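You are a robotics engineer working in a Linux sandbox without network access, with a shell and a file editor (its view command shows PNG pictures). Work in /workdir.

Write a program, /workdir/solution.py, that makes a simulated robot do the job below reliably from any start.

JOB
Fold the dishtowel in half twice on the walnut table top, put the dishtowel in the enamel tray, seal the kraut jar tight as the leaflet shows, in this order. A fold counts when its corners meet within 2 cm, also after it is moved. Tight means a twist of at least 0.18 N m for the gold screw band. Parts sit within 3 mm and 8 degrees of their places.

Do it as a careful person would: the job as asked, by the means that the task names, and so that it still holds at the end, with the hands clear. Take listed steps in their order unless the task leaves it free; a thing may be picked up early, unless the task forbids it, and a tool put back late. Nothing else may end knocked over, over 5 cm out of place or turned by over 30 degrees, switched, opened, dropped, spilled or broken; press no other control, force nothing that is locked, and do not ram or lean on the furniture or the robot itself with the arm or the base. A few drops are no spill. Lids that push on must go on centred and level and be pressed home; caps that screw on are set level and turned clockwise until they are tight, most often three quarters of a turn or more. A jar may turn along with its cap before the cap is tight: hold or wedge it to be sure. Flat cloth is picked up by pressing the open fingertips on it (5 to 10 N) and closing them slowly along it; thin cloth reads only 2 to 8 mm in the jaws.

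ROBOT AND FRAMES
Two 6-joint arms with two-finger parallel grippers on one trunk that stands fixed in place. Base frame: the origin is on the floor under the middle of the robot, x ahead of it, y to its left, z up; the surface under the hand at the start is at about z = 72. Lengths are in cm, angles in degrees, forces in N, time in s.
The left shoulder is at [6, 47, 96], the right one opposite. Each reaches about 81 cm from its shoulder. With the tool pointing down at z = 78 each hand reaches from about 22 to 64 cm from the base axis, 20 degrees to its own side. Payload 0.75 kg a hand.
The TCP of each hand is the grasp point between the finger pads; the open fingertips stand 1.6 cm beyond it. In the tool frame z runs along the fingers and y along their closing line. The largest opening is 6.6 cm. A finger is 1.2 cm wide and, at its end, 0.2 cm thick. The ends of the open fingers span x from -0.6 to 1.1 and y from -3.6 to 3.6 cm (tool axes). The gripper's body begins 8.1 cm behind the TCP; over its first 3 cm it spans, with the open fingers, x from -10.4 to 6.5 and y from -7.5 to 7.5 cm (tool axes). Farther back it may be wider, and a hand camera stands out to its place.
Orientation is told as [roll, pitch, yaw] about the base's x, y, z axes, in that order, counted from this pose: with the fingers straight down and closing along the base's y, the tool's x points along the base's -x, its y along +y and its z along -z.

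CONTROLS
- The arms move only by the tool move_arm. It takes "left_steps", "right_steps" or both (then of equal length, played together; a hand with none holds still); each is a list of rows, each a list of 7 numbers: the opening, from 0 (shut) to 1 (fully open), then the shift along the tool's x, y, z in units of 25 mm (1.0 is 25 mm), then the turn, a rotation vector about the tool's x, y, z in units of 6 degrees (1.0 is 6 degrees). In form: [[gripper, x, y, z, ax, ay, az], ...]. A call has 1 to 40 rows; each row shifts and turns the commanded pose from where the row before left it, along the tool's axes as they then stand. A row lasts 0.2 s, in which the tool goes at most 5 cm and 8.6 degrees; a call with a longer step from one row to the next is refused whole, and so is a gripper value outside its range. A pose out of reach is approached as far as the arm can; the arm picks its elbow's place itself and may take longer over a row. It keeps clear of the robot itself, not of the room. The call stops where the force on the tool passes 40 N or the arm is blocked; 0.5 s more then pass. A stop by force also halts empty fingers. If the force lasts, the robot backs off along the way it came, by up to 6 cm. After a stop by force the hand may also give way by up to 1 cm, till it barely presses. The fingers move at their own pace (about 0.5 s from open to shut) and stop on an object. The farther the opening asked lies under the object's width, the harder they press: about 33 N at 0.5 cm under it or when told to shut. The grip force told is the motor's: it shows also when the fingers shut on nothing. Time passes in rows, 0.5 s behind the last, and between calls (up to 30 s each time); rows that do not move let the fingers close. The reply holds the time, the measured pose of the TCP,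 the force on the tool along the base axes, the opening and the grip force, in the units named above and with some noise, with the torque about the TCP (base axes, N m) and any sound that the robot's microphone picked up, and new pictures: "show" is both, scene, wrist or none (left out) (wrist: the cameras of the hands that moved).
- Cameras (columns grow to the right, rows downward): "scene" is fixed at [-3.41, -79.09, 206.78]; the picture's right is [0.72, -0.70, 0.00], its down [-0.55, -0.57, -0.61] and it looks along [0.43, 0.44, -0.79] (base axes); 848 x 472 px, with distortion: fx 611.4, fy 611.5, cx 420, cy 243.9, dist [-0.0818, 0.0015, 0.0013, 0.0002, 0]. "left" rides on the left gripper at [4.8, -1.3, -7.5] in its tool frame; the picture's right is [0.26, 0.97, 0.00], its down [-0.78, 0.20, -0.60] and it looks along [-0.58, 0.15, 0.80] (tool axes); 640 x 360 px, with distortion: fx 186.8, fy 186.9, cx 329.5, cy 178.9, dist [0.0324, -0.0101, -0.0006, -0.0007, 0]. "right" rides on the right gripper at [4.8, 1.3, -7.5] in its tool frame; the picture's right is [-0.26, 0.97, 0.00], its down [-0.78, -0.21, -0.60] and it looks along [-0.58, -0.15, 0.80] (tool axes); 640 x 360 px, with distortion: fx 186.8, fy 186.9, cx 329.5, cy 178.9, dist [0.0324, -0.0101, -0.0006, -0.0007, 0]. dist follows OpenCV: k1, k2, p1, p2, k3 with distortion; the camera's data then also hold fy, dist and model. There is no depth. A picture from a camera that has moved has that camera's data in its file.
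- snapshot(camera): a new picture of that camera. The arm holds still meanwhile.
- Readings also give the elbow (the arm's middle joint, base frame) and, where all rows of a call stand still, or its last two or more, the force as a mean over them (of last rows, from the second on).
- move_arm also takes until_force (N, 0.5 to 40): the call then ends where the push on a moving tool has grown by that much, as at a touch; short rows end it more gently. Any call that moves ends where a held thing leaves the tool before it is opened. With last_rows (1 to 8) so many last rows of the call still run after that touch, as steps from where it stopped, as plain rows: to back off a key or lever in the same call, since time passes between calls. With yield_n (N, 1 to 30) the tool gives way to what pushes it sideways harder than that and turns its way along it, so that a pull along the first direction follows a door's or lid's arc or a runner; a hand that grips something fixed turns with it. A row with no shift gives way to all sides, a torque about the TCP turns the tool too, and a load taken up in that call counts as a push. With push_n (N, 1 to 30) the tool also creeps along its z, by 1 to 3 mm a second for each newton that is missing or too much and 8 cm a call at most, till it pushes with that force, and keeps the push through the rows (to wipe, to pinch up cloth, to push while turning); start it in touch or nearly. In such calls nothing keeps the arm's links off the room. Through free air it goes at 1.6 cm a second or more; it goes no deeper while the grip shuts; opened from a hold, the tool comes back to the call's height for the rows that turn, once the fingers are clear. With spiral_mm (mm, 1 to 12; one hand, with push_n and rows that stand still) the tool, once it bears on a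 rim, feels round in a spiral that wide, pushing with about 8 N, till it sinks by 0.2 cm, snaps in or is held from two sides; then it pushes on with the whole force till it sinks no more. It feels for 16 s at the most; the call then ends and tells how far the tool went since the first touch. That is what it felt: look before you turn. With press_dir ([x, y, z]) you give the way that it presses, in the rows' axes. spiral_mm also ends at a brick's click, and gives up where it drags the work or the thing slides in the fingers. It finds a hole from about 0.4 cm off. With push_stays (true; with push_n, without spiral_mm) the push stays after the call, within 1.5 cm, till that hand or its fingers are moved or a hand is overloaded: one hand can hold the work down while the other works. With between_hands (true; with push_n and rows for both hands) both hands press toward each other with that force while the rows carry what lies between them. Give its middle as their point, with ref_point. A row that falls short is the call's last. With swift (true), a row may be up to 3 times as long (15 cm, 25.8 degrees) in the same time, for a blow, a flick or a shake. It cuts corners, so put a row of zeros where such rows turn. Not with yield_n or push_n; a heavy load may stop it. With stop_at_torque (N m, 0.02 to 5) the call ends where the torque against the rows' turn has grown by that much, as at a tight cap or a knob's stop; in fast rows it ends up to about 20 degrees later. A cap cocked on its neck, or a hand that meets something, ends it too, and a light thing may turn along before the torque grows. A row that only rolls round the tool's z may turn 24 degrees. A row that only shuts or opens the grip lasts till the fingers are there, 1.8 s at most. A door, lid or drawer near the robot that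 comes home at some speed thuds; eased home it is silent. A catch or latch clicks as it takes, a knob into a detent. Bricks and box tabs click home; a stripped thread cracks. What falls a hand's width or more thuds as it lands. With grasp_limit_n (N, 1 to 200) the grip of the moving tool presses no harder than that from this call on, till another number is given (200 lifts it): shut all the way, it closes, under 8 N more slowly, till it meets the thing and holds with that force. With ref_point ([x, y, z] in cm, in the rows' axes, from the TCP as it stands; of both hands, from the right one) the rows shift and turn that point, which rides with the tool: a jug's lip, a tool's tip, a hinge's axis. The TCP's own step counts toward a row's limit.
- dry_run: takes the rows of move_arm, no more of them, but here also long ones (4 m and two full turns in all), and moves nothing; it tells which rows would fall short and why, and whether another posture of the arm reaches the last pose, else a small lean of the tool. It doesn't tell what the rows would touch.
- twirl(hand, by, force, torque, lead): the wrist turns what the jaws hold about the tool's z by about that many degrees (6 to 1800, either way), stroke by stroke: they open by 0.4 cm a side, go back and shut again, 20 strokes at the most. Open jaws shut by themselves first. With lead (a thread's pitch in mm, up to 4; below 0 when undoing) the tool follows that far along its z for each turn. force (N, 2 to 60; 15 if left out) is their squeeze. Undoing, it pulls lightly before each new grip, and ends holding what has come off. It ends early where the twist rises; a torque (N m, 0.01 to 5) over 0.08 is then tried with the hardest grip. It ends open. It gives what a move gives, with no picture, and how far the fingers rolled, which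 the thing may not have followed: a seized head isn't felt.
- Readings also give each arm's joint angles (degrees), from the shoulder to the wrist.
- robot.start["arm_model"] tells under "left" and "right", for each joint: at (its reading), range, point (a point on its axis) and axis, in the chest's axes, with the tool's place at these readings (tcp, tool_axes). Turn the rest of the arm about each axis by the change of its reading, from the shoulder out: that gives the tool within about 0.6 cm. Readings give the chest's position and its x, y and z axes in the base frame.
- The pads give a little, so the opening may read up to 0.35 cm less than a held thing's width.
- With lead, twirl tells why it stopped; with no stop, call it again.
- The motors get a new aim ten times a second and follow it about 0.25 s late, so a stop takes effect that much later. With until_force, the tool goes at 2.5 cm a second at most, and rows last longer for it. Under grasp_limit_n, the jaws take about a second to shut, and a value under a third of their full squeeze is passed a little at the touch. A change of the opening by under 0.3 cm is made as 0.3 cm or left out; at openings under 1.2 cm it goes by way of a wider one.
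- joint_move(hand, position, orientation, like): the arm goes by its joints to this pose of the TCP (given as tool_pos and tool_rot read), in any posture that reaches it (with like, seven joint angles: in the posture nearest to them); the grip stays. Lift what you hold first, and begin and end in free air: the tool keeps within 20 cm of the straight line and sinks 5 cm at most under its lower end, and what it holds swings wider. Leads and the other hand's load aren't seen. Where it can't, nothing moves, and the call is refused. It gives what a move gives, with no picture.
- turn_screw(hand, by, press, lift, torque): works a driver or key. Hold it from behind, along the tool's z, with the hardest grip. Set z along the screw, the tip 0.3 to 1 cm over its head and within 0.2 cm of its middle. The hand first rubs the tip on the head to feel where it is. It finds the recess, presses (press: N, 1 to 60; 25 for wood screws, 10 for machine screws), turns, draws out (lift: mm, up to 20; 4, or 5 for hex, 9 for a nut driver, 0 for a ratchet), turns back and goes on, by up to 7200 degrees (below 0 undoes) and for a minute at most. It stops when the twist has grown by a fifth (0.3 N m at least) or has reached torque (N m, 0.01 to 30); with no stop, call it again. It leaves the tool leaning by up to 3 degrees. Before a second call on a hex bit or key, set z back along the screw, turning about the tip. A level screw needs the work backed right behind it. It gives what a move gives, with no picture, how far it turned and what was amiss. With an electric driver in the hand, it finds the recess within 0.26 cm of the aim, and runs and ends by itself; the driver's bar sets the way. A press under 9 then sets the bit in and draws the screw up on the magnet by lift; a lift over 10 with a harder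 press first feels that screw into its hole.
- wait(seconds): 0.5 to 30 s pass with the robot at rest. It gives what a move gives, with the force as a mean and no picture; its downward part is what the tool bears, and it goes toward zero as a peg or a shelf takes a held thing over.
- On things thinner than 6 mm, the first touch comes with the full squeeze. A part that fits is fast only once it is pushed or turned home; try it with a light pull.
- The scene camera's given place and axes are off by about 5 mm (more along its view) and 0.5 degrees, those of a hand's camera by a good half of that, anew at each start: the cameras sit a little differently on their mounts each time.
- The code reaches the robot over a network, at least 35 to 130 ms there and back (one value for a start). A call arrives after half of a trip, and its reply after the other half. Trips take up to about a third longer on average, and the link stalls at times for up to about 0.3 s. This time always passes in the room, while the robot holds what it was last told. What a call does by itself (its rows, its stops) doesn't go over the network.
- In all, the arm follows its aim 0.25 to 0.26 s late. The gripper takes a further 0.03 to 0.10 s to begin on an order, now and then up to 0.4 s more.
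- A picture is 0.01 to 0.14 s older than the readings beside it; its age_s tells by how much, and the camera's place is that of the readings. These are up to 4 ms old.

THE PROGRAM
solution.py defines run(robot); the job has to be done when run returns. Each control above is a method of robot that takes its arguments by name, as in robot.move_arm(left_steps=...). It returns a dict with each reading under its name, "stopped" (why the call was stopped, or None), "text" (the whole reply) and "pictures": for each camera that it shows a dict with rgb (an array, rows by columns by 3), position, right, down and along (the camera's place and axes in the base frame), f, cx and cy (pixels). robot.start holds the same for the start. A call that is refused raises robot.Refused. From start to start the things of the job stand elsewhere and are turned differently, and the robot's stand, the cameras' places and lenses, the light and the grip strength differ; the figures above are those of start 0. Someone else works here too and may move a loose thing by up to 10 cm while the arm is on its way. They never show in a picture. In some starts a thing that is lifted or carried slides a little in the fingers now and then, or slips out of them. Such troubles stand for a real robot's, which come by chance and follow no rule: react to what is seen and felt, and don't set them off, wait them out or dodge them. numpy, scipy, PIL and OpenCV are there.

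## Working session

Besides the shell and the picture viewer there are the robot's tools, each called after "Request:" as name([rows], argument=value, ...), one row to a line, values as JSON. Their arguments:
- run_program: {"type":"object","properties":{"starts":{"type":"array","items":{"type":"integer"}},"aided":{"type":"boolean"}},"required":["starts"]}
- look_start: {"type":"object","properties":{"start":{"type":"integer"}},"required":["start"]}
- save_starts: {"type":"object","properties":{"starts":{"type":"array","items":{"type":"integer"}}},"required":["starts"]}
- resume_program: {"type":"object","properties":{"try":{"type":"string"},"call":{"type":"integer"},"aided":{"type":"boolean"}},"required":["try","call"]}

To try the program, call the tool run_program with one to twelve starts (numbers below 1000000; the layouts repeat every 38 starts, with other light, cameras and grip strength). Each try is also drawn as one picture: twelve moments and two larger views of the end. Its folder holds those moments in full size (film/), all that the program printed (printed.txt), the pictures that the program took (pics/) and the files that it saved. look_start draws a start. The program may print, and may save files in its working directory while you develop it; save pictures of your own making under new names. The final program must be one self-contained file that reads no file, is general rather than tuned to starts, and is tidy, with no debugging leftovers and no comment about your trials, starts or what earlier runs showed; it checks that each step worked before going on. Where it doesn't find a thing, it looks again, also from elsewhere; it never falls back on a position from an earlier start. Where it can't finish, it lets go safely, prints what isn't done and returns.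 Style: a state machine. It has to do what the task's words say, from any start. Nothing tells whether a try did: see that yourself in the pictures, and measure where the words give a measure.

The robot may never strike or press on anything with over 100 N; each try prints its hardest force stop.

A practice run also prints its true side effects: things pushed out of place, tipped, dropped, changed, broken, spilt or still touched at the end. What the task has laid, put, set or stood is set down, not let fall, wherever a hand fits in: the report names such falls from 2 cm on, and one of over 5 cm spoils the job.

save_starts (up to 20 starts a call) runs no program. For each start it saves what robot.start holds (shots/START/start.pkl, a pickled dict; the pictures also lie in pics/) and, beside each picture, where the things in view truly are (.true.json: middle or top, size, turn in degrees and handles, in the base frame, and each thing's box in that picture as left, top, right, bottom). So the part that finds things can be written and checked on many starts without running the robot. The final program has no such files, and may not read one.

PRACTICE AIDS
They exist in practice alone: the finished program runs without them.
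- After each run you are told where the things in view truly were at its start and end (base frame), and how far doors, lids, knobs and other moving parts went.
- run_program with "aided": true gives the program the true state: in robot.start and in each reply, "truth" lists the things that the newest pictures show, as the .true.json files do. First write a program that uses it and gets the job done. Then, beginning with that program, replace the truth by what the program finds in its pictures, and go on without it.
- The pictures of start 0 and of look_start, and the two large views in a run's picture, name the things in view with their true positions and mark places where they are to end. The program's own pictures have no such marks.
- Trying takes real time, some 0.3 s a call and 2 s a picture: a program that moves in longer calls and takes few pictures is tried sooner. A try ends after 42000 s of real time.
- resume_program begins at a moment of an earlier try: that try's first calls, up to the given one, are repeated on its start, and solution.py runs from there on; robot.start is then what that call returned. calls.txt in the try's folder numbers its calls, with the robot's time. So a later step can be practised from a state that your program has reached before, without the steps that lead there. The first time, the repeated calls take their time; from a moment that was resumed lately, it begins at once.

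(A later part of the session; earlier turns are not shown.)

```bash
cd /workdir; sed -n 150,489p src/h_towel.py
```

```text
            if self.right.stretch(*way[:2]) > 3.3 and self.scene.boxes["tray"].distance(body @ way[1].T + way[0]).min() > 0.4:
                return way
        return eased(self.right, ways[-1])

    def least_tilt(self, arm, point, heading, opening):
        """How far a hand has to be tipped, for reach and room, with both fingertips at a point; or None."""
        for tilt in (*range(0, 44, 3), -4, -8):
            way = tip_way(above(point, 0.3), heading, 0, tilt, opening)
            if arm.stretch(*way[:2]) > 3.6 and self.fits(arm, way):
                return tilt
        return None

    def look_down(self, arm, spot, distance=24, steep=10, heading=None):
        return self.handler.look_at(arm, above(spot, 0), distance, steep, bearing(spot - arm.shoulder) if heading is None else heading)

    def find(self, views):
        middle, axes, contrast = find_rectangle(views, "towel", (WIDTH, LENGTH), TABLE, ((14, -50), (82, 45)))
        if contrast < 0.5:
            raise Trouble("the towel is not to be seen lying open")
        self.patch = Patch(middle, bearing(axes[:, 1]), LENGTH, WIDTH).placed(views).placed(views)

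    # Planning the folds

    def holds(self, patch, offset=0.0):
        """For each hand its point on a line along the patch, and its heading."""
        return {arm: (patch.at(side * (LENGTH / 2 - PINCH), offset), patch.heading - 90 - 90 * side)
                for arm, side in ((self.left, 1), (self.right, -1))}

    def tilts(self, patch, offset=0.0, opening=6.0):
        """How each hand has to be tipped to stand on a line along the patch; or None."""
        self.scene.forget_hand()
        tilts = {arm: self.least_tilt(arm, *hold, opening) for arm, hold in self.holds(patch, offset).items()}
        return None if None in tilts.values() else tilts

    def pinch_place(self):
        """Where the towel is best pulled to, for both hands to stand upright on its middle line; or None."""
        start, options = self.patch, []
        for back, aside in itertools.product(range(0, 15, 2), range(-6, 7, 2)):
            goal, way = (Patch(start.middle + share * np.array([-back, aside, 0]), start.heading, LENGTH, WIDTH) for share in (1, 0.5))
            if abs(aside) <= back and (not back or (self.clearance(goal, 3) > 0.3 and self.clearance(way, 3) > 0)):
                if (tilts := self.tilts(goal)) and (not back or (self.tilts(start, HEM, 3) and self.tilts(goal, HEM, 3))):
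                    options.append((max(map(abs, tilts.values())) + 3 * bool(back) + 0.2 * (back + abs(aside)), goal))
                    if options[0][0] == 0:
                        break
        return min(options, key=lambda option: option[0], default=(0, None))[1]

    def landing_roll(self, end, heading):
        """How far the right hand can roll over where it lays one end of the strip on the other."""
        ways = {roll: tip_way(above(end - DEPTH * toward(heading), 1.0), heading - 90, -roll) for roll in range(LAND_ROLL, 0, -3)}
        return next((roll for roll, way in ways.items() if self.right.stretch(*way[:2]) > 3.5), -20)

    def second_place(self, strip):
        """Cost and place for the strip's left end during the second fold: near the right hand, off the tray."""
        options = []
        for drag in range(2, 26, 2):
            end = strip.at(LENGTH / 2 - drag)
            gap = self.scene.boxes["tray"].distance(Patch(end - 20 * strip.along, strip.heading, 1, BREADTH).points()).min()
            if gap < 1:
                break
            options.append((LAND_ROLL - self.landing_roll(end, strip.heading) + 6 * (gap < 6) + 0.1 * drag, end))
        return min(options, key=lambda option: option[0], default=(99, None))

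    def strip_place(self, towel):
        """Where the first fold is best laid; or None."""
        options = []
        for x, y, heading in itertools.product(np.arange(31, 50, 1.5), np.arange(-7, 7.1, 1), (82, 90, 98)):
            strip = Patch((x, towel.middle[1] + y, 0), heading, LENGTH + 1.4, BREADTH + 1)
            if (gap := self.clearance(strip)) > 0.4:
                cost = 8 * max(2.5 - gap, 0) + 0.4 * abs(x - 35.5) + 0.5 * abs(y) + 0.2 * abs(heading - 90)
                options.append((cost + self.second_place(strip)[0], Patch(strip.middle, heading, LENGTH, BREADTH)))
        for _, strip in sorted(options, key=lambda option: option[0]):
            ends = [tip_way(above(strip.at(1.8 - LENGTH / 2, BREADTH / 2 - inset), 0.4), strip.heading - 90, 33, 0, opening)
                    for inset, opening in ((INSET, 0), (INSET, JAWS), (BREADTH - 5, JAWS))]
            if all(self.fits(self.right, way) for way in ends):
                return strip
        return None

    def plan(self):
        """Choose the places for the first fold. Returns whether there is room for it."""
        self.near = self.pinch_place()
        self.strip = self.near and self.strip_place(self.near)
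        if self.strip: log('plan', (self.near.middle - self.patch.middle)[:2], list(self.tilts(self.near).values()), self.strip.middle[:2], self.strip.heading, round(self.clearance(self.strip), 1), round(self.second_place(self.strip)[0])) #DEV
        return bool(self.strip)

    # The first fold

    def draw_near(self):
        """Pull the towel by its near edge to where it is to be pinched."""
        if norm(self.near.middle - self.patch.middle) < 1:
            return
        first, last = ({arm: [eased(arm, tip_way(above(point, height), heading, 0, self.tilts(patch, HEM, 3)[arm], 3)) for height in (7, 0.3)]
                        for arm, (point, heading) in self.holds(patch, HEM).items()} for patch in (self.patch, self.near))
        for arm in self.rig.arms:
            self.handler.travel(arm, first[arm][0][:2], 3)
        self.rig.move({arm: [first[arm][1], pressing(first[arm][1], 6), pressing(last[arm][1], 6), last[arm][1], last[arm][0]]
                       for arm in self.rig.arms}, speed=6, free=False)
        self.patch = self.near

    def pinch(self):
        """Pinch up the towel's middle line near both its ends."""
        rig, self.tipped = self.rig, self.tilts(self.patch)

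        def way(arm, height, opening=6.0):
            point, heading = self.holds(self.patch, 0.2)[arm]
            return eased(arm, tip_way(above(point, height), heading, 0, self.tipped[arm], opening))

        self.patch = self.patch.placed([self.handler.travel(arm, way(arm, 14)[:2], 6.0, look=True) for arm in rig.arms])
        self.tipped = self.tilts(self.patch) or self.tipped
        note(self, 'flat') #DEV
        rig.move({arm: [way(arm, 6), way(arm, 3)] for arm in rig.arms}, still=1)
        rig.settle(rig.arms, 0.2, 2)
        empty = rig.arms
        for force in (13, 18, 22):
            rig.move({arm: [way(arm, 0.2), pressing(way(arm, 0.2), force)] for arm in empty}, speed=5, free=False, still=1, may_stop=True)
            rig.grip(empty, 4.5, 3, 1.5, 0, 0, grasp_limit_n=200)
            if rig.stopped:
                rig.grip(empty, 0, 0)
            rig.move({arm: [way(arm, 0.2, 0), way(arm, 1.4, 0)] for arm in empty}, speed=6, free=False, still=1, may_stop=True)
            empty = [arm for arm in rig.arms if arm.width < 0.1]
            if not empty:
                return
            rig.grip(empty, 6.0, 6.0)
        raise Trouble("the towel does not come up in the fingers")

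    def crease_ways(self, middle, heading, height, roll=0.0):
        """For both hands the pose that holds the first crease over a line."""
        line = Patch(middle, heading, 0, 0)
        return {arm: eased(arm, tip_way(above(point + 0.35 * unit(point - line.middle), height), facing,
                                        roll * np.sign(arm.shoulder[1]), self.tipped[arm]))
                for arm, (point, facing) in self.holds(line).items()}

    def move_both(self, stages, **options):
        self.rig.move({arm: [stage[arm] for stage in stages] for arm in self.rig.arms}, free=False, **options)
        if min(arm.width for arm in self.rig.arms) < 0.1:
            raise Trouble("the towel has slipped out")

    def lay_strip(self):
        """Lift the pinched line till the sheet hangs doubled, and lay the sheet down away from the robot."""
        start, strip, hang = self.patch, self.strip, WIDTH / 2 - 2
        way, turning = strip.at(0, BREADTH / 2 + 3.6) - start.middle, strip.heading - start.heading
        self.move_both([self.crease_ways(start.middle, start.heading, height) for height in (4, hang / 2, hang + 2)], speed=9)
        self.move_both([self.crease_ways(start.middle + way * share, start.heading + turning * share, hang + height, -10 * share)
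                        for share, height in ((0.2, 4), (0.7, 4), (1, 2))], speed=10, still=3)
        self.move_both([self.crease_ways(strip.at(0, BREADTH / 2 - inset), strip.heading, height, roll) for inset, height, roll
                        in ((-3.6, hang + 1.2, -10), (-0.6, hang - 1.8, -10), (3.4, hang - 4.5, 0), (11.3, 3, 0), (13.3, 0.8, 0))], speed=8)
        self.patch = strip
        note(self, 'laid') #DEV

    # The second fold

    def under_way(self, inset, depth, swung, opening=JAWS, height=0.4):
        """The right hand with a finger under the strip, this far from its open edge and from its right end."""
        point = self.patch.at(depth - LENGTH / 2, BREADTH / 2 - inset)
        return self.rolled_way(above(point, height), self.patch.heading - swung, SLIDE_ROLL, opening)

    def corner_inset(self, view):
        """How far the strip's corner is to the side of the lower fingertip."""
        tip, offsets = view.tool[0] + view.tool[1] @ (0, -view.width / 2, FINGER), grid((-6, 0), (6, 10), 0.1, 0)
        towel, seen = from_above([view], above(tip, 1.5) + offsets @ turn(UP * self.patch.heading).T, "towel")
        cloth = offsets[ndimage.binary_opening((towel > 0.5) & (seen > 0.02), iterations=3)]
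        if len(cloth) < 400:
            raise Trouble("the strip's end is not at the fingers")
        log('corner', cloth[np.argmax(cloth @ (-0.8, 1, 0))][:2]) #DEV
        return cloth[np.argmax(cloth @ (-0.8, 1, 0)), 1]

    def get_under(self):
        """Open the right hand on the first crease so that one finger stays under it."""
        self.rig.move({self.right: [self.under_way(13.3, PINCH - 0.35, 0, 0)]}, speed=8, free=False)
        self.rig.move({self.right: [self.under_way(13.3, PINCH - 0.35, 0)]}, speed=6, free=False, still=2, may_stop=True)
        log('roll', round(angle(self.right.goal[1][:, 2], -UP))) #DEV

    def get_under_again(self):
        self.handler.travel(self.right, self.under_way(17, PINCH, 0, height=3)[:2], JAWS)
        self.rig.move({self.right: [self.under_way(inset, PINCH, 0, height=0.3) for inset in (17, 13)]}, speed=4, free=False, may_stop=True)

    def take_end(self):
        """Work the finger that is under the crease round to the strip's end, and grip there."""
        rig, left, right, inset = self.rig, self.left, self.right, INSET
        rig.move({right: [self.under_way(*ROUND_THE_CORNER[0])]}, speed=5, free=False)
        rig.move({right: [self.under_way(*step) for step in ROUND_THE_CORNER[1:]]}, speed=7, free=False)
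        rig.move({right: [self.under_way(inset + 1, 1.8, 90), self.under_way(inset, DEPTH, 90)]}, speed=5, free=False)
        while (seen := self.corner_inset(rig.look(right))) > 5.4 and inset > 1.5:
            inset -= seen - 4.5
            rig.move({right: [self.under_way(inset, DEPTH, 90)]}, speed=4, free=False, still=1)
        self.inset = seen - 0.25
        note(self, 'slid') #DEV
        rig.move({right: [self.under_way(inset, DEPTH, 90, JAWS * share) for share in (0.66, 0.33, 0)]},
                 speed=3, free=False, still=3, may_stop=True)
        if rig.stopped:
            rig.grip([right], 0, 0)
        if right.width < 0.15:
            raise Trouble("the strip's end is not in the fingers")
        rig.grip([left], 1.5, 3)
        rig.move({left: [raised(left.goal, 1.5), eased(left, raised(left.goal, 4)), eased(left, (*raised(left.goal, 8), JAWS))]}, speed=10)
        note(self, 'gripped') #DEV

    def left_end(self, end):
        """The corner at the strip's left end, as the left hand's camera finds it near a point."""
        along, across = self.patch.along, self.patch.across
        corner = end + across * BREADTH / 2
        for distance, steep in ((22, 30), (28, 15)):
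            views = [self.look_down(self.left, end - 2 * along + 3 * across, distance, steep, -70)]
            with contextlib.suppress(Trouble):
                return crossing(towel_edge(views, corner - 1.5 * along, corner - 13 * along, 4),
                                towel_edge(views, corner - 12 * across, corner - 1.5 * across, 5))
        raise Trouble("the strip's left end is not to be seen")

    def turn_over(self):
        """Drag the strip toward the right hand, then lay the held end on the other."""
        rig, arm, strip = self.rig, self.right, self.patch
        start, end = level(arm.goal[0] + FINGER * arm.goal[1][:, 2]), self.second_place(strip)[1]
        far = start + strip.along * ((end - start) @ strip.along - TRAIL)
        rig.move({arm: [tip_way(above(point, height), strip.heading - 90, roll) for point, height, roll
                        in ((start + 2 * strip.along, 6, 30), ((start + far) / 2 + 2 * strip.along, 12, 28), (far, 15, 25))]},
                 speed=10, free=False)
        corner = self.left_end(end)
        note(self, 'dragged'); true_left(self, corner, strip.heading) #DEV
        self.handler.park(self.left)
        target = corner - (0.65 - LONGER + DEPTH) * strip.along - (self.inset + 0.4) * strip.across
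        heading = bearing(target - far)
        along, flap = toward(heading), LENGTH / 2 - DEPTH - 1
        log('landing', target, heading, self.landing_roll(target + DEPTH * along, heading)) #DEV

        def way(share):
            point = above(target - along * flap * (1 - share), 1.0 + (flap - 0.6) * (1 - share ** 1.2) ** (1 / 1.2))
            return self.rolled_way(point, heading - 90, -min(LAND_ROLL, 75 * share))

        rig.move({arm: [tip_way(above(target - along * (flap + 7), flap + 0.8), heading - 90, 15)] + [way(share) for share in (0, 0.15, 0.3, 0.45)]},
                 speed=9, free=False)
        rig.move({arm: [way(share) for share in (0.6, 0.75, 0.87, 0.95, 1)]}, speed=7, free=False, still=1)
        note(self, 'landed', rig.look(arm)) #DEV
        if arm.width < 0.1:
            raise Trouble("the strip's end has slipped out")
        rig.move({arm: [self.rolled_way(above(target + along * out, height), heading - 90, -LAND_ROLL * share, opening)
                        for out, height, share, opening in ((0, 1, 1, 1.2), (0, 1, 1, 2.5), (DEPTH + 0.7, 1.2, 1, 2.5), (DEPTH + 1, 7, 0.5, JAWS))]},
                 speed=5, free=False)
        self.patch = Patch(corner - 10 * along - toward(heading + 90) * BREADTH / 2, heading, LENGTH / 2, BREADTH)

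    def find_packet(self, floor=0.0):
        """Measure the packet, near where it should be."""
        packet, views = self.patch, []
        for distance, spin in ((22, 0), (28, 45)):
            views.append(self.look_down(self.right, packet.at(-3, 2), distance, 10, bearing(packet.middle - self.right.shoulder) + spin))
            note(self, 'packet') #DEV
            if spin:
                middle, axes, _ = find_rectangle(views, "towel", (LENGTH / 2, BREADTH), TABLE + 0.6, (packet.middle - 30, packet.middle + 30))
                packet = Patch(middle, packet.heading + wrap(bearing(axes[:, 0]) - packet.heading, 180), LENGTH / 2, BREADTH)
            with contextlib.suppress(Trouble):
                self.patch = packet.fitted(views, np.add((1, 0.3, 0.3, 1.2), floor))
                note(self, 'fitted') #DEV
                return self.patch
        raise Trouble("the folded towel is not to be seen")

    # Into the tray

    def scoop_way(self, packet, depth, height=0.3, opening=6.0):
        """The right hand with a finger this far under the second crease."""
        return self.rolled_way(above(packet.at(depth - packet.length / 2), height), packet.heading - 90, SCOOP_ROLL, opening)

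    def shove_tilt(self, packet):
        return self.least_tilt(self.right, packet.at(-2), packet.heading - 90, 5.0)

    def tray_way(self, along, height, roll, opening=0.0, skew=0.0):
        """The right hand on the line of the packet's place in the tray, counted from where it lays the crease."""
        point = self.laid.at(SCOOP - self.laid.length / 2 + along)
        return self.rolled_way(above(point, height), self.laid.heading + skew - 90, roll, opening)

    def plan_entry(self):
        """A place beside the tray from which the packet can be drawn in, and its place in the tray."""
        tray, packet, options = self.scene.boxes["tray"], self.patch, []
        side, trail = bearing(tray.axes[:, 1] * np.sign(tray.axes[1, 1])), packet.length / 2 - SCOOP
        self.scene.forget_hand()
        for (swung, aside), skew in itertools.product(((0, 0), (0, 1.5), (0, 3), (70, 0), (80, 0), (90, 0)), (0, 10, 20, 30, 40)):
            laid = Patch(tray.middle + aside * toward(side + 90), side + swung, packet.length, BREADTH)
            heading = laid.heading + skew * np.sign(90 - laid.heading)
            for away in range(26, 38):
                stage = Patch(laid.at(away - trail) + trail * toward(heading), heading, packet.length, packet.breadth)
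                start = tip_way(above(stage.at(-2.8 - stage.length / 2), 0.3), heading - 90, SCOOP_ROLL - 6, 0, 6.0)
                if (gap := self.clearance(stage, 2)) > 0.5 and self.scene.room(start[:2], 6.0) >= 0:
                    cost = norm(stage.middle - packet.middle) + 0.2 * abs(heading - packet.heading) + SKEW_COST * skew
                    options.append((cost + 3 * max(3 - gap, 0) + (aside - 1.5) ** 2 / 2, stage, laid))
                    break
        for _, stage, laid in sorted(options, key=lambda option: option[0]):
            if self.fits(self.right, self.scoop_way(stage, SCOOP)) and self.shove_tilt(stage) in range(-8, 30):
                return stage, laid
        raise Trouble("there is no room for the packet beside the tray")

    def shove(self, goal):
        """Press on the packet and slide it to another place."""
        rig, arm, packet = self.rig, self.right, self.patch
        tilt = max(self.shove_tilt(patch) or 0 for patch in (packet, goal))
        first, last = ([eased(arm, tip_way(above(patch.at(-2), height), patch.heading - 90, 0, tilt, 5.0)) for height in (7, 0.5)]
                       for patch in (packet, goal))
        log('shove', (goal.middle - packet.middle)[:2].round(), round(goal.heading - packet.heading), tilt) #DEV
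        self.handler.travel(arm, first[0][:2], 5.0)
        rig.move({arm: [first[1], pressing(first[1], 7), pressing(last[1], 7), last[1], last[0]]}, speed=6, free=False)
        self.patch = goal

    def bring_beside_tray(self):
        stage, self.laid = self.plan_entry()
        for _ in range(3):
            if norm(stage.middle - self.patch.middle) + 0.2 * abs(stage.heading - self.patch.heading) < 2:
                break
            self.shove(stage)
            self.find_packet()

    def scoop(self):
        rig, arm, packet = self.rig, self.right, self.patch
        self.handler.travel(arm, self.scoop_way(packet, -1.8, 3)[:2], 6.0)
        rig.move({arm: [self.scoop_way(packet, -1.8)]}, speed=4, still=1)
        rig.settle([arm], 0.1, 3)
        rig.move({arm: [self.scoop_way(packet, SCOOP)]}, speed=4, free=False, still=1, may_stop=True)
        rig.move({arm: [self.scoop_way(packet, SCOOP, 0.4, opening) for opening in (4.8, 3.6, 2.4, 1.2, 0)]},
                 speed=2, free=False, still=3, may_stop=True)
        if rig.stopped:
            rig.grip([arm], 0, 0)
        note(self, 'taken', rig.look(arm)) #DEV
        if arm.width < 0.2:
            raise Trouble("the packet is not in the fingers")

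    def drag_in(self):
        """Draw the packet by its crease over the tray's rim until its corners are down, and let go."""
        rig, arm, packet, laid = self.rig, self.right, self.patch, self.laid
        away, skew = (packet.at(-packet.length / 2) - laid.at(-laid.length / 2)) @ laid.along, packet.heading - laid.heading
        log('tray', round(laid.heading), round(away), round(skew), round(angle(arm.goal[1][:, 2], -UP))) #DEV
        rig.move({arm: [self.scoop_way(packet, SCOOP, 3, 0)]
                  + [self.tray_way(along, HIGH, 35, 0, skew * np.exp((along - away) / 10)) for along in np.linspace(away - 2, 8.4, 4)]},
                 speed=6, free=False)
        note(self, 'hanging') #DEV
        rig.move({arm: [self.tray_way(*step) for step in ((0, 4.5, 30), (-OVER, 4.2, 25))]}, speed=6, free=False)
        note(self, 'over') #DEV
        rig.move({arm: [self.tray_way(*step) for step in ((-BACK - 0.7, 3, 18), (-BACK, 1.8, 12))]}, speed=5, free=False, still=1)
        self.patch = laid
        rig.move({arm: [self.tray_way(*step) for step in
                        ((-BACK, 1.8, 12, 1.5), (-BACK, 1.8, 12, 3.5), (-BACK - 1.3, 3.5, 25, 3.5), (-BACK - 3, 5, 25, 3.5), (-BACK - 3, 9, 10, JAWS))]},
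                 speed=6, free=False)

    def in_tray(self):
        tray = self.scene.boxes["tray"]
        return bool(np.all(np.abs((self.patch.points() - tray.middle) @ tray.axes)[:, :2] < tray.half[:2] + 1.5))
```

```bash
cd /workdir; sed -n 1,150p src/h_towel.py; ls runs | tail -15
```

```text
# ---------------------------------------------------------------- the towel

LENGTH, WIDTH = 40.2, 29.8      # of the open towel
BREADTH = 14.5                  # of the strip that the first fold makes
PINCH = 5.0                     # from the ends of the first crease to the hands that hold it
DEPTH = 2.4                     # how far a finger reaches under an edge
INSET = 5.5                     # from the corners to where the strip's end is held
HEM = WIDTH / 2 - 4             # from the open towel's middle line to where it is pulled by
SCOOP = 2.6                     # how far a finger reaches under the second crease
TRAIL = 33.5                    # from the hand that drags the strip to its other end
SLIDE_ROLL, LAND_ROLL, SCOOP_ROLL = 46, 35, 42
ROUND_THE_CORNER = ((12.1, 2.2, 5), (11.7, 2, 30), (11.1, 1.8, 55), (10.3, 1.8, 75), (9.3, 1.8, 87))
LONGER, HIGH, OVER, BACK, SKEW_COST = 0.5, 6, 3.0, 0.8, 0.6


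def level(v):
    return np.asarray(v, float) * (1, 1, 0)


def above(point, height):
    return at_height(point, TABLE + height)


def tip_way(point, heading, roll=0.0, tilt=0.0, opening=0.0):
    """The pose, and the opening, at which the lower fingertip is at a point."""
    axes = tool_axes(heading, 0, roll) @ turn(-Y * tilt)
    tip = axes @ (0, -np.sign(roll) * opening / 2, FINGER) - UP * max(0.6 * axes[2, 0], -1.1 * axes[2, 0])
    return point - tip, axes, opening


def eased(arm, way):
    """A pose turned about its fingertips as little as brings it within reach."""
    tip = way[0] + FINGER * way[1][:, 2]
    for lean in range(0, 31, 3):
        axes = turn(np.cross(unit(level(tip - arm.shoulder)), UP) * lean) @ way[1]
        if arm.stretch(tip - FINGER * axes[:, 2], axes) > 3.2:
            break
    return tip - FINGER * axes[:, 2], axes, *way[2:]


def pressing(way, force):
    return *way, -UP * force


def edge_points(views, start, end, reach, height):
    """Points of the towel's outline near a stretch that has the towel on its left."""
    steps = np.arange(-reach - 0.6, reach + 0.6, 0.1)
    points = np.linspace(above(start, height), above(end, height), 30)[:, None] + steps[:, None] * unit(np.cross(end - start, UP))
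    towel, seen = from_above(views, points, "towel")
    signs = (2 * towel - 1) * (seen > 0.02)
    last = np.clip(np.cumsum(signs, 1).argmax(1), 5, len(steps) - 7)
    around = np.take_along_axis(signs, last[:, None] + np.arange(-5, 7), 1)
    return level(points[np.arange(len(points)), last][(around[:, :6].mean(1) > 0.4) & (around[:, 6:].mean(1) < -0.4)])


def towel_edge(views, start, end, reach=3.0, height=0.2):
    """Point and direction of the straight line that most of those points lie on."""
    points = edge_points(views, start, end, reach, height)
    if len(points) < 7:
        raise Trouble("an edge of the towel is not where it should be")
    a, b = points[np.array(np.triu_indices(len(points), 3))]
    misses = np.abs(np.sum((points - a[:, None]) * unit(np.cross(b - a, UP))[:, None], -1))
    points = points[misses[np.minimum(misses, 0.4).sum(1).argmin()] < 0.4]
    along = np.linalg.svd(points - points.mean(0))[2][0]
    return points.mean(0), unit(along) * np.sign(along @ (end - start))


def crossing(first, second):
    return first[0] + first[1] * np.cross(second[0] - first[0], second[1])[2] / np.cross(first[1], second[1])[2]


class Patch:
    """A rectangle on the table. Its length runs along its heading; the towel's open edge is on its left."""

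    def __init__(self, middle, heading, length, breadth):
        self.middle, self.heading, self.length, self.breadth = level(middle), heading, length, breadth
        self.along, self.across = toward(heading), toward(heading + 90)

    def at(self, along, across=0.0):
        return self.middle + along * self.along + across * self.across

    def corners(self):
        return [self.at(a * self.length / 2, b * self.breadth / 2) for a, b in ((-1, -1), (1, -1), (1, 1), (-1, 1))]

    def points(self):
        spread = grid((-0.5, -0.5), (0.51, 0.51), 1 / 12, 0).reshape(-1, 3) * (self.length, self.breadth, 0)
        return above(self.middle, 0.7) + spread @ turn(UP * self.heading).T

    def sides(self):
        corners = self.corners()
        return [(0.92 * a + 0.08 * b, 0.08 * a + 0.92 * b) for a, b in zip(corners, np.roll(corners, -1, 0))]

    def fitted(self, views, heights):
        """The rectangle nearest to the towel's outline, whose sides lie at these heights."""
        edges = [towel_edge(views, *side, 3, height) for side, height in zip(self.sides(), heights)]
        a, b, c, d = (crossing(edges[k - 1], edges[k]) for k in range(4))
        along = unit(b - a + c - d)
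        return Patch((a + b + c + d) / 4, bearing(along), norm(b - a + c - d) / 2, np.cross(along, d - a + c - b)[2] / 2)

    def placed(self, views):
        """The same rectangle, shifted and turned onto the towel's outline."""
        patch, sides = self, [edge_points(views, *side, 3, 0.2) for side in self.sides()]
        points, side = np.vstack(sides), np.repeat(range(4), [len(side) for side in sides])
        lengthwise, sign = side % 2 == 0, np.array([-1, 1, 1, -1])[side]
        for scale in (3, 2, 1, 0.6, 0.4, 0.4):
            along, across = (points - patch.middle) @ patch.along, (points - patch.middle) @ patch.across
            misses = np.where(lengthwise, across - sign * self.breadth / 2, along - sign * self.length / 2)
            rows = np.c_[~lengthwise, lengthwise, lengthwise * np.radians(along)]
            weighted = rows.T / (1 + (misses / scale) ** 2)
            change = np.linalg.solve(weighted @ rows + 0.01 * np.eye(3), weighted @ misses)
            patch = Patch(patch.at(*change[:2]), patch.heading + change[2], self.length, self.breadth)
        if np.bincount(side[np.abs(misses) < 0.8], minlength=4).min() < 5:
            raise Trouble("the towel is not where it was")
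        return patch


class Folder:
    """Folds the towel twice and lays it in the tray.

    Both hands pinch up the towel's middle line and lay the doubled sheet down as a strip. The right
    hand slides a finger round to the strip's end and turns that end over onto the other. It then
    takes the packet by the second crease and draws it over the tray's rim.
    """

    def __init__(self, handler):
        self.handler, self.rig, self.scene = handler, handler.rig, handler.scene
        self.left, self.right = self.rig.arms
        self.patch = None                           # the towel, strip or packet, as it lies
        self.near = self.strip = self.laid = None   # where the towel, the strip and the packet are to lie
        self.tipped = {}                            # the tilts of the hands on the first crease
        self.inset = INSET

    def clearance(self, patch, overhang=1.5):
        """How far a patch is from the nearest thing, or from hanging over the table's edge."""
        points = patch.points()
        self.scene.forget_hand()
        return min(self.scene.gaps(points).min(), points[:, 0].min() - self.scene.near_edge + overhang)

    def fits(self, arm, way):
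        return arm.stretch(*way[:2]) > 3 and self.scene.room(way[:2], way[2]) >= 0 and arm.reaches(*way[:2])

    def rolled_way(self, point, heading, roll, opening=0.0):
        """As tip_way for the right hand, with as much of the roll as its reach and the tray allow."""
        ways = [tip_way(point, heading, roll * share, 0, opening) for share in np.linspace(1, 0.05, 20)]
        body = hand_points(round(opening, 1))[0]
        body = body[body[:, 2] < -1]
        for way in ways:
            if self.right.stretch(*way[:2]) > 3.3 and self.scene.boxes["tray"].distance(body @ way[1].T + way[0]).min() > 0.4:
034_start5
034_start6
034_start7
034_start8
035_start0
035_start1
035_start11
035_start14
035_start2
035_start3
035_start4
035_start44
035_start5
035_start7
035_start8
```

```bash
cd /workdir; cat dev/sl.py dev/pv.py; grep -n "TROUBLE" runs/035_start*/log.txt | cut -c1-170
```

```text
import sys,re
# compact sealing log: sl.py RUNDIR from to [skip tags]
L=open(f'/workdir/runs/{sys.argv[1]}/log.txt').read().split('\n'); a,b=int(sys.argv[2]),int(sys.argv[3]); skip=set((sys.argv[4] if len(sys.argv)>4 else 'STATE,side,still,locate,low,at').split(','))
for l in L:
    m=re.match(r'\[(\d+) t(\d+)\] +(\S+)(.*)',l)
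    if m and a<=int(m[1])<=b and m[3] not in skip:
        r=re.sub(r'\s+',' ',m[4]); r=re.sub(r'\[ ','[',r); r=re.sub(r' \]',']',r); r=re.sub(r'(?<![\d])0\.(\d)',r'.\1',r); r=re.sub(r'; the commanded.*|\(the readings.*','',r)
        print(m[1],m[3],r.strip()[:150])
    elif not m and l.strip() and b>900: print(l[:150])
import os,pickle,re,sys
exec(open('/workdir/dev/data.py').read())
# pv.py COLS R K HEIGHT run_start:call:side ...   crops round the jar's axis at a height
cols,r,k,h=int(sys.argv[1]),int(sys.argv[2]),float(sys.argv[3]),float(sys.argv[4]); ims=[]; C={}
for a in sys.argv[5:]:
    d,c,side=a.split(':')
    if d not in C: C[d]=load('/workdir/runs/'+d.replace('_','_start'))[1]
    v=min((v for v in C[d] if v.arm.name[0]==side),key=lambda v:abs(v.call-int(c)))
    im=np.ascontiguousarray(draw(v,[],at_height(v.T['jar']['centre'],72+h),r,k)); cv2.putText(im,f'{d} {v.call}',(4,14),0,.5,(0,255,255),1); ims.append(im)
sheet(ims,cols)
runs/035_start0/log.txt:53:[73 t203] TROUBLE jar a move was cut short: stopped in row 14 (left hand): the held thing left the tool; the commanded pose is now the measured
runs/035_start0/log.txt:174:[285 t556] TROUBLE insert the bung does not go in
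runs/035_start0/log.txt:186:[307 t591] TROUBLE insert the bung does not go in
runs/035_start0/log.txt:204:[333 t651] TROUBLE insert the bung does not go in
runs/035_start0/log.txt:219:[351 t689] TROUBLE insert the bung does not go in
runs/035_start0/log.txt:238:[379 t751] TROUBLE insert the bung does not go in
runs/035_start0/log.txt:255:[400 t796] TROUBLE insert the bung does not go in
runs/035_start1/log.txt:128:[205 t418] TROUBLE insert the band does not go in
runs/035_start1/log.txt:180:[292 t581] TROUBLE insert the bung does not go in
runs/035_start1/log.txt:193:[309 t612] TROUBLE insert the bung does not go in
runs/035_start1/log.txt:205:[325 t639] TROUBLE insert the bung does not go in
runs/035_start1/log.txt:218:[341 t668] TROUBLE insert the bung does not go in
runs/035_start1/log.txt:235:[362 t721] TROUBLE insert the bung does not go in
runs/035_start1/log.txt:252:[381 t770] TROUBLE insert the bung does not go in
runs/035_start11/log.txt:91:[134 t309] TROUBLE fetch a move was cut short: stopped in row 19 (left hand): the held thing left the tool; the commanded pose is now the meas
runs/035_start11/log.txt:98:[143 t322] TROUBLE line_up the gasket has slipped out
runs/035_start11/log.txt:161:[258 t502] TROUBLE screw the fingers have slid on the band
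runs/035_start11/log.txt:189:[306 t574] TROUBLE insert the bung does not go in
runs/035_start11/log.txt:234:[384 t711] TROUBLE finish the jar does not keep its place
runs/035_start11/log.txt:238:[386 t717] TROUBLE fetch the chamber is no longer there
runs/035_start11/log.txt:301:[494 t916] TROUBLE finish the jar does not keep its place
runs/035_start11/log.txt:314:[523 t980] TROUBLE line_up the jar does not keep its place
runs/035_start11/log.txt:321:[542 t1028] TROUBLE line_up the jar does not keep its place
runs/035_start11/log.txt:324:[560 t1083] TROUBLE fetch there is no way to look at [ 70. -15.  74.]
runs/035_start11/log.txt:327:[560 t1083] TROUBLE fetch there is no way to look at [ 70. -15.  74.]
runs/035_start11/log.txt:330:[560 t1083] TROUBLE fetch there is no way to look at [ 70. -15.  74.]
runs/035_start3/log.txt:147:[236 t466] TROUBLE screw the fingers have slid on the band
runs/035_start3/log.txt:156:[251 t489] TROUBLE screw the fingers have slid on the band
runs/035_start3/log.txt:165:[265 t508] TROUBLE screw the fingers have slid on the band
runs/035_start3/log.txt:174:[279 t527] TROUBLE screw the fingers have slid on the band
runs/035_start3/log.txt:183:[293 t546] TROUBLE screw the fingers have slid on the band
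runs/035_start3/log.txt:192:[307 t565] TROUBLE screw the fingers have slid on the band
runs/035_start7/log.txt:143:[228 t456] TROUBLE screw the fingers have slid on the band
runs/035_start7/log.txt:152:[244 t479] TROUBLE screw the fingers have slid on the band
runs/035_start7/log.txt:161:[261 t502] TROUBLE screw the fingers have slid on the band
runs/035_start7/log.txt:170:[276 t523] TROUBLE screw the fingers have slid on the band
runs/035_start7/log.txt:179:[290 t542] TROUBLE screw the fingers have slid on the band
runs/035_start7/log.txt:188:[307 t566] TROUBLE screw the fingers have slid on the band
```

```bash
cd /workdir; python3 dev/sl.py 035_start11 230 525 STATE,side,still,low,at | cut -c1-175
```

```text
233 gripped 5.64
235 twist 60 6 96 -.1 -.61 [.11 .25 .04] [1.8 -2.9 18.6] -129.0 -82.0 [0. 0.] z10.6 T0
237 twist 60 6 36 -.07 -.73 [-.19 .16 .07] [-2. 3.1 16.6] 171.0 -82.0 [0. -.1] z10.5 T0
239 twist 60 6 -24 -.09 -.89 [.18 .61 .11] [1.6 .2 17.2] 112.0 -82.0 [0. 0.] z10.5 T0
241 twist 60 6 -84 -.09 -.99 [.21 .16 .04] [-4.2 4.1 13.7] 51.0 -82.0 [0. 0.] z10.4 T0
243 twist 60 6 -144 -.09 -1.08 [-.44 -.17 .03] [-8.9 14.3 12.2] -8.0 -82.0 [0. 0.] z10.3 T0
247 let go [0. 0.] z10.3 T0
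254 gripped 5.74
256 twist 60 6 97 -.24 -1.11 [.01 .16 .42] [2.4 -2.3 14.4] -62.0 -109.0 [0. 0.] z10.3 T0
258 twist 15 12 82 -.42 -1.75 [.28 .21 .42] [4.3 -9.4 20.5] -71.0 -118.0 [0. 0.] z10.3 T0
258 TROUBLE screw the fingers have slid on the band
262 let go [0. 0.] z10.3 T0
270 gripped 5.69
272 twist 60 6 97 -.3 -1.07 [-.35 -.13 .35] [-7.5 12.3 10.7] -126.0 -173.0 [0. 0.] z10.3 T0
274 twist 15 12 82 -.32 -1.49 [.44 .22 .48] [-1.1 -.9 22.3] -137.0 176.0 [0. 0.] z10.3 T0
278 let go [0. 0.] z10.3 T0
282 locate [.13 .17 0.] .37 jar [35.1 7.6 77.8] lean 0 m.00 err [-.13 -.07 .11] T0
283 examined [-.02 0. -.07] band [35.1 7.7 83.3] lean 1 m.83 err [-.06 .03 .13] T0 [0. 0.] z10.3 T0
286 inspected bung [32.5 20.2 73.] lean 0 m.76 err [-.14 .05 .14] T0
294 gripped 1.68
295 load [-0. .04 2.71] [-0. -0. -1.] merit .54 w 1.56 bung [32.5 20.4 74.7] lean 1 m.54 err [-.12 -.04 .04] T0
299 load [0. .03 2.66] [-0. -0. -1.] merit .37 w 1.56 bung [35.3 7.6 87.1] lean 1 m.37 err [-.01 .03 .08] T1
304 over [-.07 -.01 .31] [.5 -2.9 -1.6] [-.1 0.] z13.4 T0
305 down [.11 .06 -.24] [7.65 -11.68 7.02] [.1 .1] z12.8 T1
306 sunk [-.01 -.06 -.55] [1.15 -3.38 9.69] [0. 0.] z12.6 T6
306 TROUBLE insert the bung does not go in
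311 locate [.06 -.04 0.] .46 jar [35.1 7.6 77.8] lean 0 m.00 err [-.07 -.1 .11] T0
314 load [.01 .04 2.63] [0. -0. -1.] merit .33 w 1.56 bung [35.1 7.7 87.] lean 0 m.33 err [-.06 -0. -.03] T6
315 over [0. -0. .25] [-1.8 4. -3.] [0. 0.] z13.4 T6
316 down [-.02 .01 -.25] [1.3 -2.91 1.11] [0. 0.] z12.8 T6
317 sunk [-.11 -.02 -.65] [4.53 -7.51 12.44] [-.1 -.1] z12.5 T11
321 let go [-.1 0.] z12.4 T12
325 locate [.04 -0. 0.] .41 jar [35.2 7.6 77.8] lean 0 m.00 err [-.03 -.1 .11] T0
326 examined [-.23 .08 .59] bung [35. 7.8 85.7] lean 2 m.66 err [-.14 .06 .03] T12 [-.1 0.] z12.4 T12
329 push 2 [-.02 .01 -.32] [1.44 -2.81 6.99] [-.1 0.] z12.3 T10
330 push 6 [-.16 .26 -.18] [-3.85 6. -4.66] [-.1 0.] z12.3 T10
335 locate [.02 .02 0.] .41 jar [35.2 7.6 77.8] lean 0 m.00 err [-.01 -.09 .11] T0
336 examined [-.2 -.02 .45] bung [35. 7.7 85.6] lean 4 m.72 err [-.08 -.02 .09] T10 [-.1 0.] z12.3 T10
339 push 2 [-.04 .01 -.26] [.7 -2.41 6.8] [-.1 0.] z12.2 T9
340 push 6 [-.13 .2 -.15] [-1.26 .97 -3.25] [-.1 0.] z12.2 T9
345 locate [-.02 -0. 0.] .43 jar [35.2 7.6 77.8] lean 0 m.00 err [-.03 -.09 .11] T0
346 examined [-.16 0. .33] bung [35. 7.7 85.5] lean 3 m.74 err [-.09 .01 .07] T9 [-.1 0.] z12.2 T9
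349 inspected chamber [44.2 17.9 73.4] lean 94 m.59 err [-.08 .15 -.22] T90
353 gripped 3.1
354 load [-2.03 .09 3.04] [.69 .01 -.73] merit .52 w 3.1 chamber [44.1 17.7 74.9] lean 91 m.52 err [.05 -.08 -.11] T90
358 load [-1.76 .11 2.82] [.68 .01 -.74] merit .45 w 3.1 chamber [35. 7.7 89.5] lean 1 m.45 err [.15 .15 .12] T1
360 over [-.05 -.01 .24] [10.2 -7.9 .2] [-.3 -.2] z14.2 T0
361 down [.03 .03 -.42] [9.08 -6.92 2.35] [-.2 -.1] z13.5 T1
362 sunk [.16 -.01 -1.14] [3.41 -3.54 5.69] [-.1 -.1] z12.7 T1
366 let go [-.2 -.3] z12.2 T6
370 locate [0. -.02 0.] .28 jar [35.2 7.6 77.8] lean 0 m.00 err [-.03 -.1 .11] T0
376 locate [.02 -.06 0.] .3 jar [35.2 7.6 77.8] lean 0 m.00 err [-.03 -.1 .11] T0
382 locate [.04 -.08 0.] .3 jar [35.2 7.6 77.8] lean 0 m.00 err [-.03 -.1 .11] T0
384 TROUBLE finish the jar does not keep its place
385 inspected chamber [35. 7.8 87.1] lean 0 m.00 err [.04 .39 .09] T6
386 TROUBLE fetch the chamber is no longer there
386 inspected chamber [35. 7.8 87.1] lean 0 m.00 err [.04 .39 .09] T6
393 gripped 3.17
394 load [.08 .01 3.66] [-.02 0. -1.] merit .49 w 3.17 chamber [35. 7.4 88.9] lean 1 m.49 err [.01 .06 -.01] T4
398 load [.12 .02 3.66] [-.02 0. -1.] merit .38 w 3.17 chamber [35. 7.7 89.5] lean 0 m.38 err [-.07 .09 -.03] T4
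403 over [.06 .05 .23] [-1.3 2.4 -2.8] [0. .1] z14.2 T5
404 down [.07 .06 -.07] [5.52 -7.24 7.28] [-.1 .1] z14.0 T2
405 stir .25 [-.09 -.01 -.16] [-3. 4.8 -1.3] [-.2 0.] z14.0 T2
406 stir .33 [-.08 -.03 -.19] [4.8 -7.8 3.4] [-.2 0.] z13.9 T4
407 stir .40 [-.09 .04 -.22] [-.7 .2 1.] [-.2 .1] z13.8 T4
408 sunk [-.2 .06 -1.43] [5.44 -7.16 5.79] [-.3 .1] z12.6 T4
412 let go [-.1 .1] z12.3 T3
416 locate [-.02 -.08 0.] .3 jar [35.1 7.6 77.8] lean 0 m.00 err [-.07 -.08 .11] T0
422 locate [.02 -.09 0.] .31 jar [35.2 7.6 77.8] lean 0 m.00 err [-.04 -.11 .11] T0
423 examined [.06 .17 -.03] chamber [35.1 7.8 87.1] lean 1 m.51 err [.02 .04 .16] T3 [-.1 .1] z12.3 T3
426 inspected bell [60.4 24.5 73.4] lean 0 m.70 err [-.23 .28 -.08] T0
431 gripped 1.8
432 load [-.96 .1 3.84] [.27 -0. -.96] merit .63 w 1.8 bell [60.2 24.3 75.2] lean 1 m.63 err [-.29 .12 -.16] T1
436 load [-.97 .07 3.83] [.27 -0. -.96] merit .42 w 1.8 bell [35.3 7.9 91.9] lean 1 m.42 err [.14 .02 .08] T2
440 over [.03 -.02 .24] [-3.6 4. -3.] [-.2 0.] z17.7 T1
441 down [-.06 -.03 -.28] [-.56 .17 .5] [-.3 0.] z17.2 T1
442 sunk [-.14 .05 -2.27] [8.06 -9.52 3.83] [-.3 .1] z15.2 T1
446 let go [-.1 .1] z14.7 T3
450 locate [-.04 .02 0.] .32 jar [35.1 7.6 77.8] lean 0 m.00 err [-.08 -.09 .11] T0
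451 examined [.07 .03 .1] bell [35.2 7.9 88.4] lean 1 m.54 err [.08 .08 .12] T3 [-.1 .1] z14.7 T3
454 inspected cap [37.2 21.3 72.7] lean 0 m.94 err [-.07 .1 -.09] T0
460 gripped 3.74
461 load [-.02 .06 2.03] [-.01 0. -1.] merit .73 w 3.74 cap [37.4 21.4 74.3] lean 0 m.73 err [-.01 -.01 -.16] T0
465 load [.08 .11 1.92] [-.05 0. -1.] merit .47 w 3.74 cap [35. 7.9 91.3] lean 2 m.47 err [.09 .13 -.08] T0
470 over [-.02 -.05 .3] [3.8 -5. 1.3] [-.3 -.1] z17.8 T3
471 down [.05 .14 -.41] [5.17 -7.65 6.78] [-.2 .1] z17.2 T2
472 sunk [.03 .26 -.44] [8.99 -13.04 6.26] [-.2 .2] z17.1 T2
476 let go [-.2 .2] z16.9 T5
480 locate [.02 -.04 0.] .24 jar [35.1 7.6 77.8] lean 0 m.00 err [-.06 -.13 .11] T0
486 locate [0. -.09 0.] .24 jar [35.2 7.6 77.8] lean 0 m.00 err [-.05 -.11 .11] T0
492 locate [.02 -.09 0.] .24 jar [35.2 7.6 77.8] lean 0 m.00 err [-.04 -.1 .11] T0
494 TROUBLE finish the jar does not keep its place
495 inspected cap [35.1 7.9 89.6] lean 0 m.00 err [.12 -.02 -.31] T5
500 gripped 3.82
501 load [.1 .04 1.99] [.29 -0. -.96] merit .81 w 3.82 cap [34.8 8.3 91.4] lean 16 m.81 err [-.06 .09 .09] T6
509 locate [-.04 -.08 0.] .28 jar [35.1 7.6 77.8] lean 0 m.00 err [-.07 -.1 .11] T0
515 locate [.04 -.04 0.] .28 jar [35.1 7.6 77.8] lean 0 m.00 err [-.06 -.06 .11] T0
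521 locate [.02 -.06 0.] .28 jar [35.1 7.6 77.8] lean 0 m.00 err [-.08 -.07 .11] T0
523 TROUBLE line_up the jar does not keep its place
```

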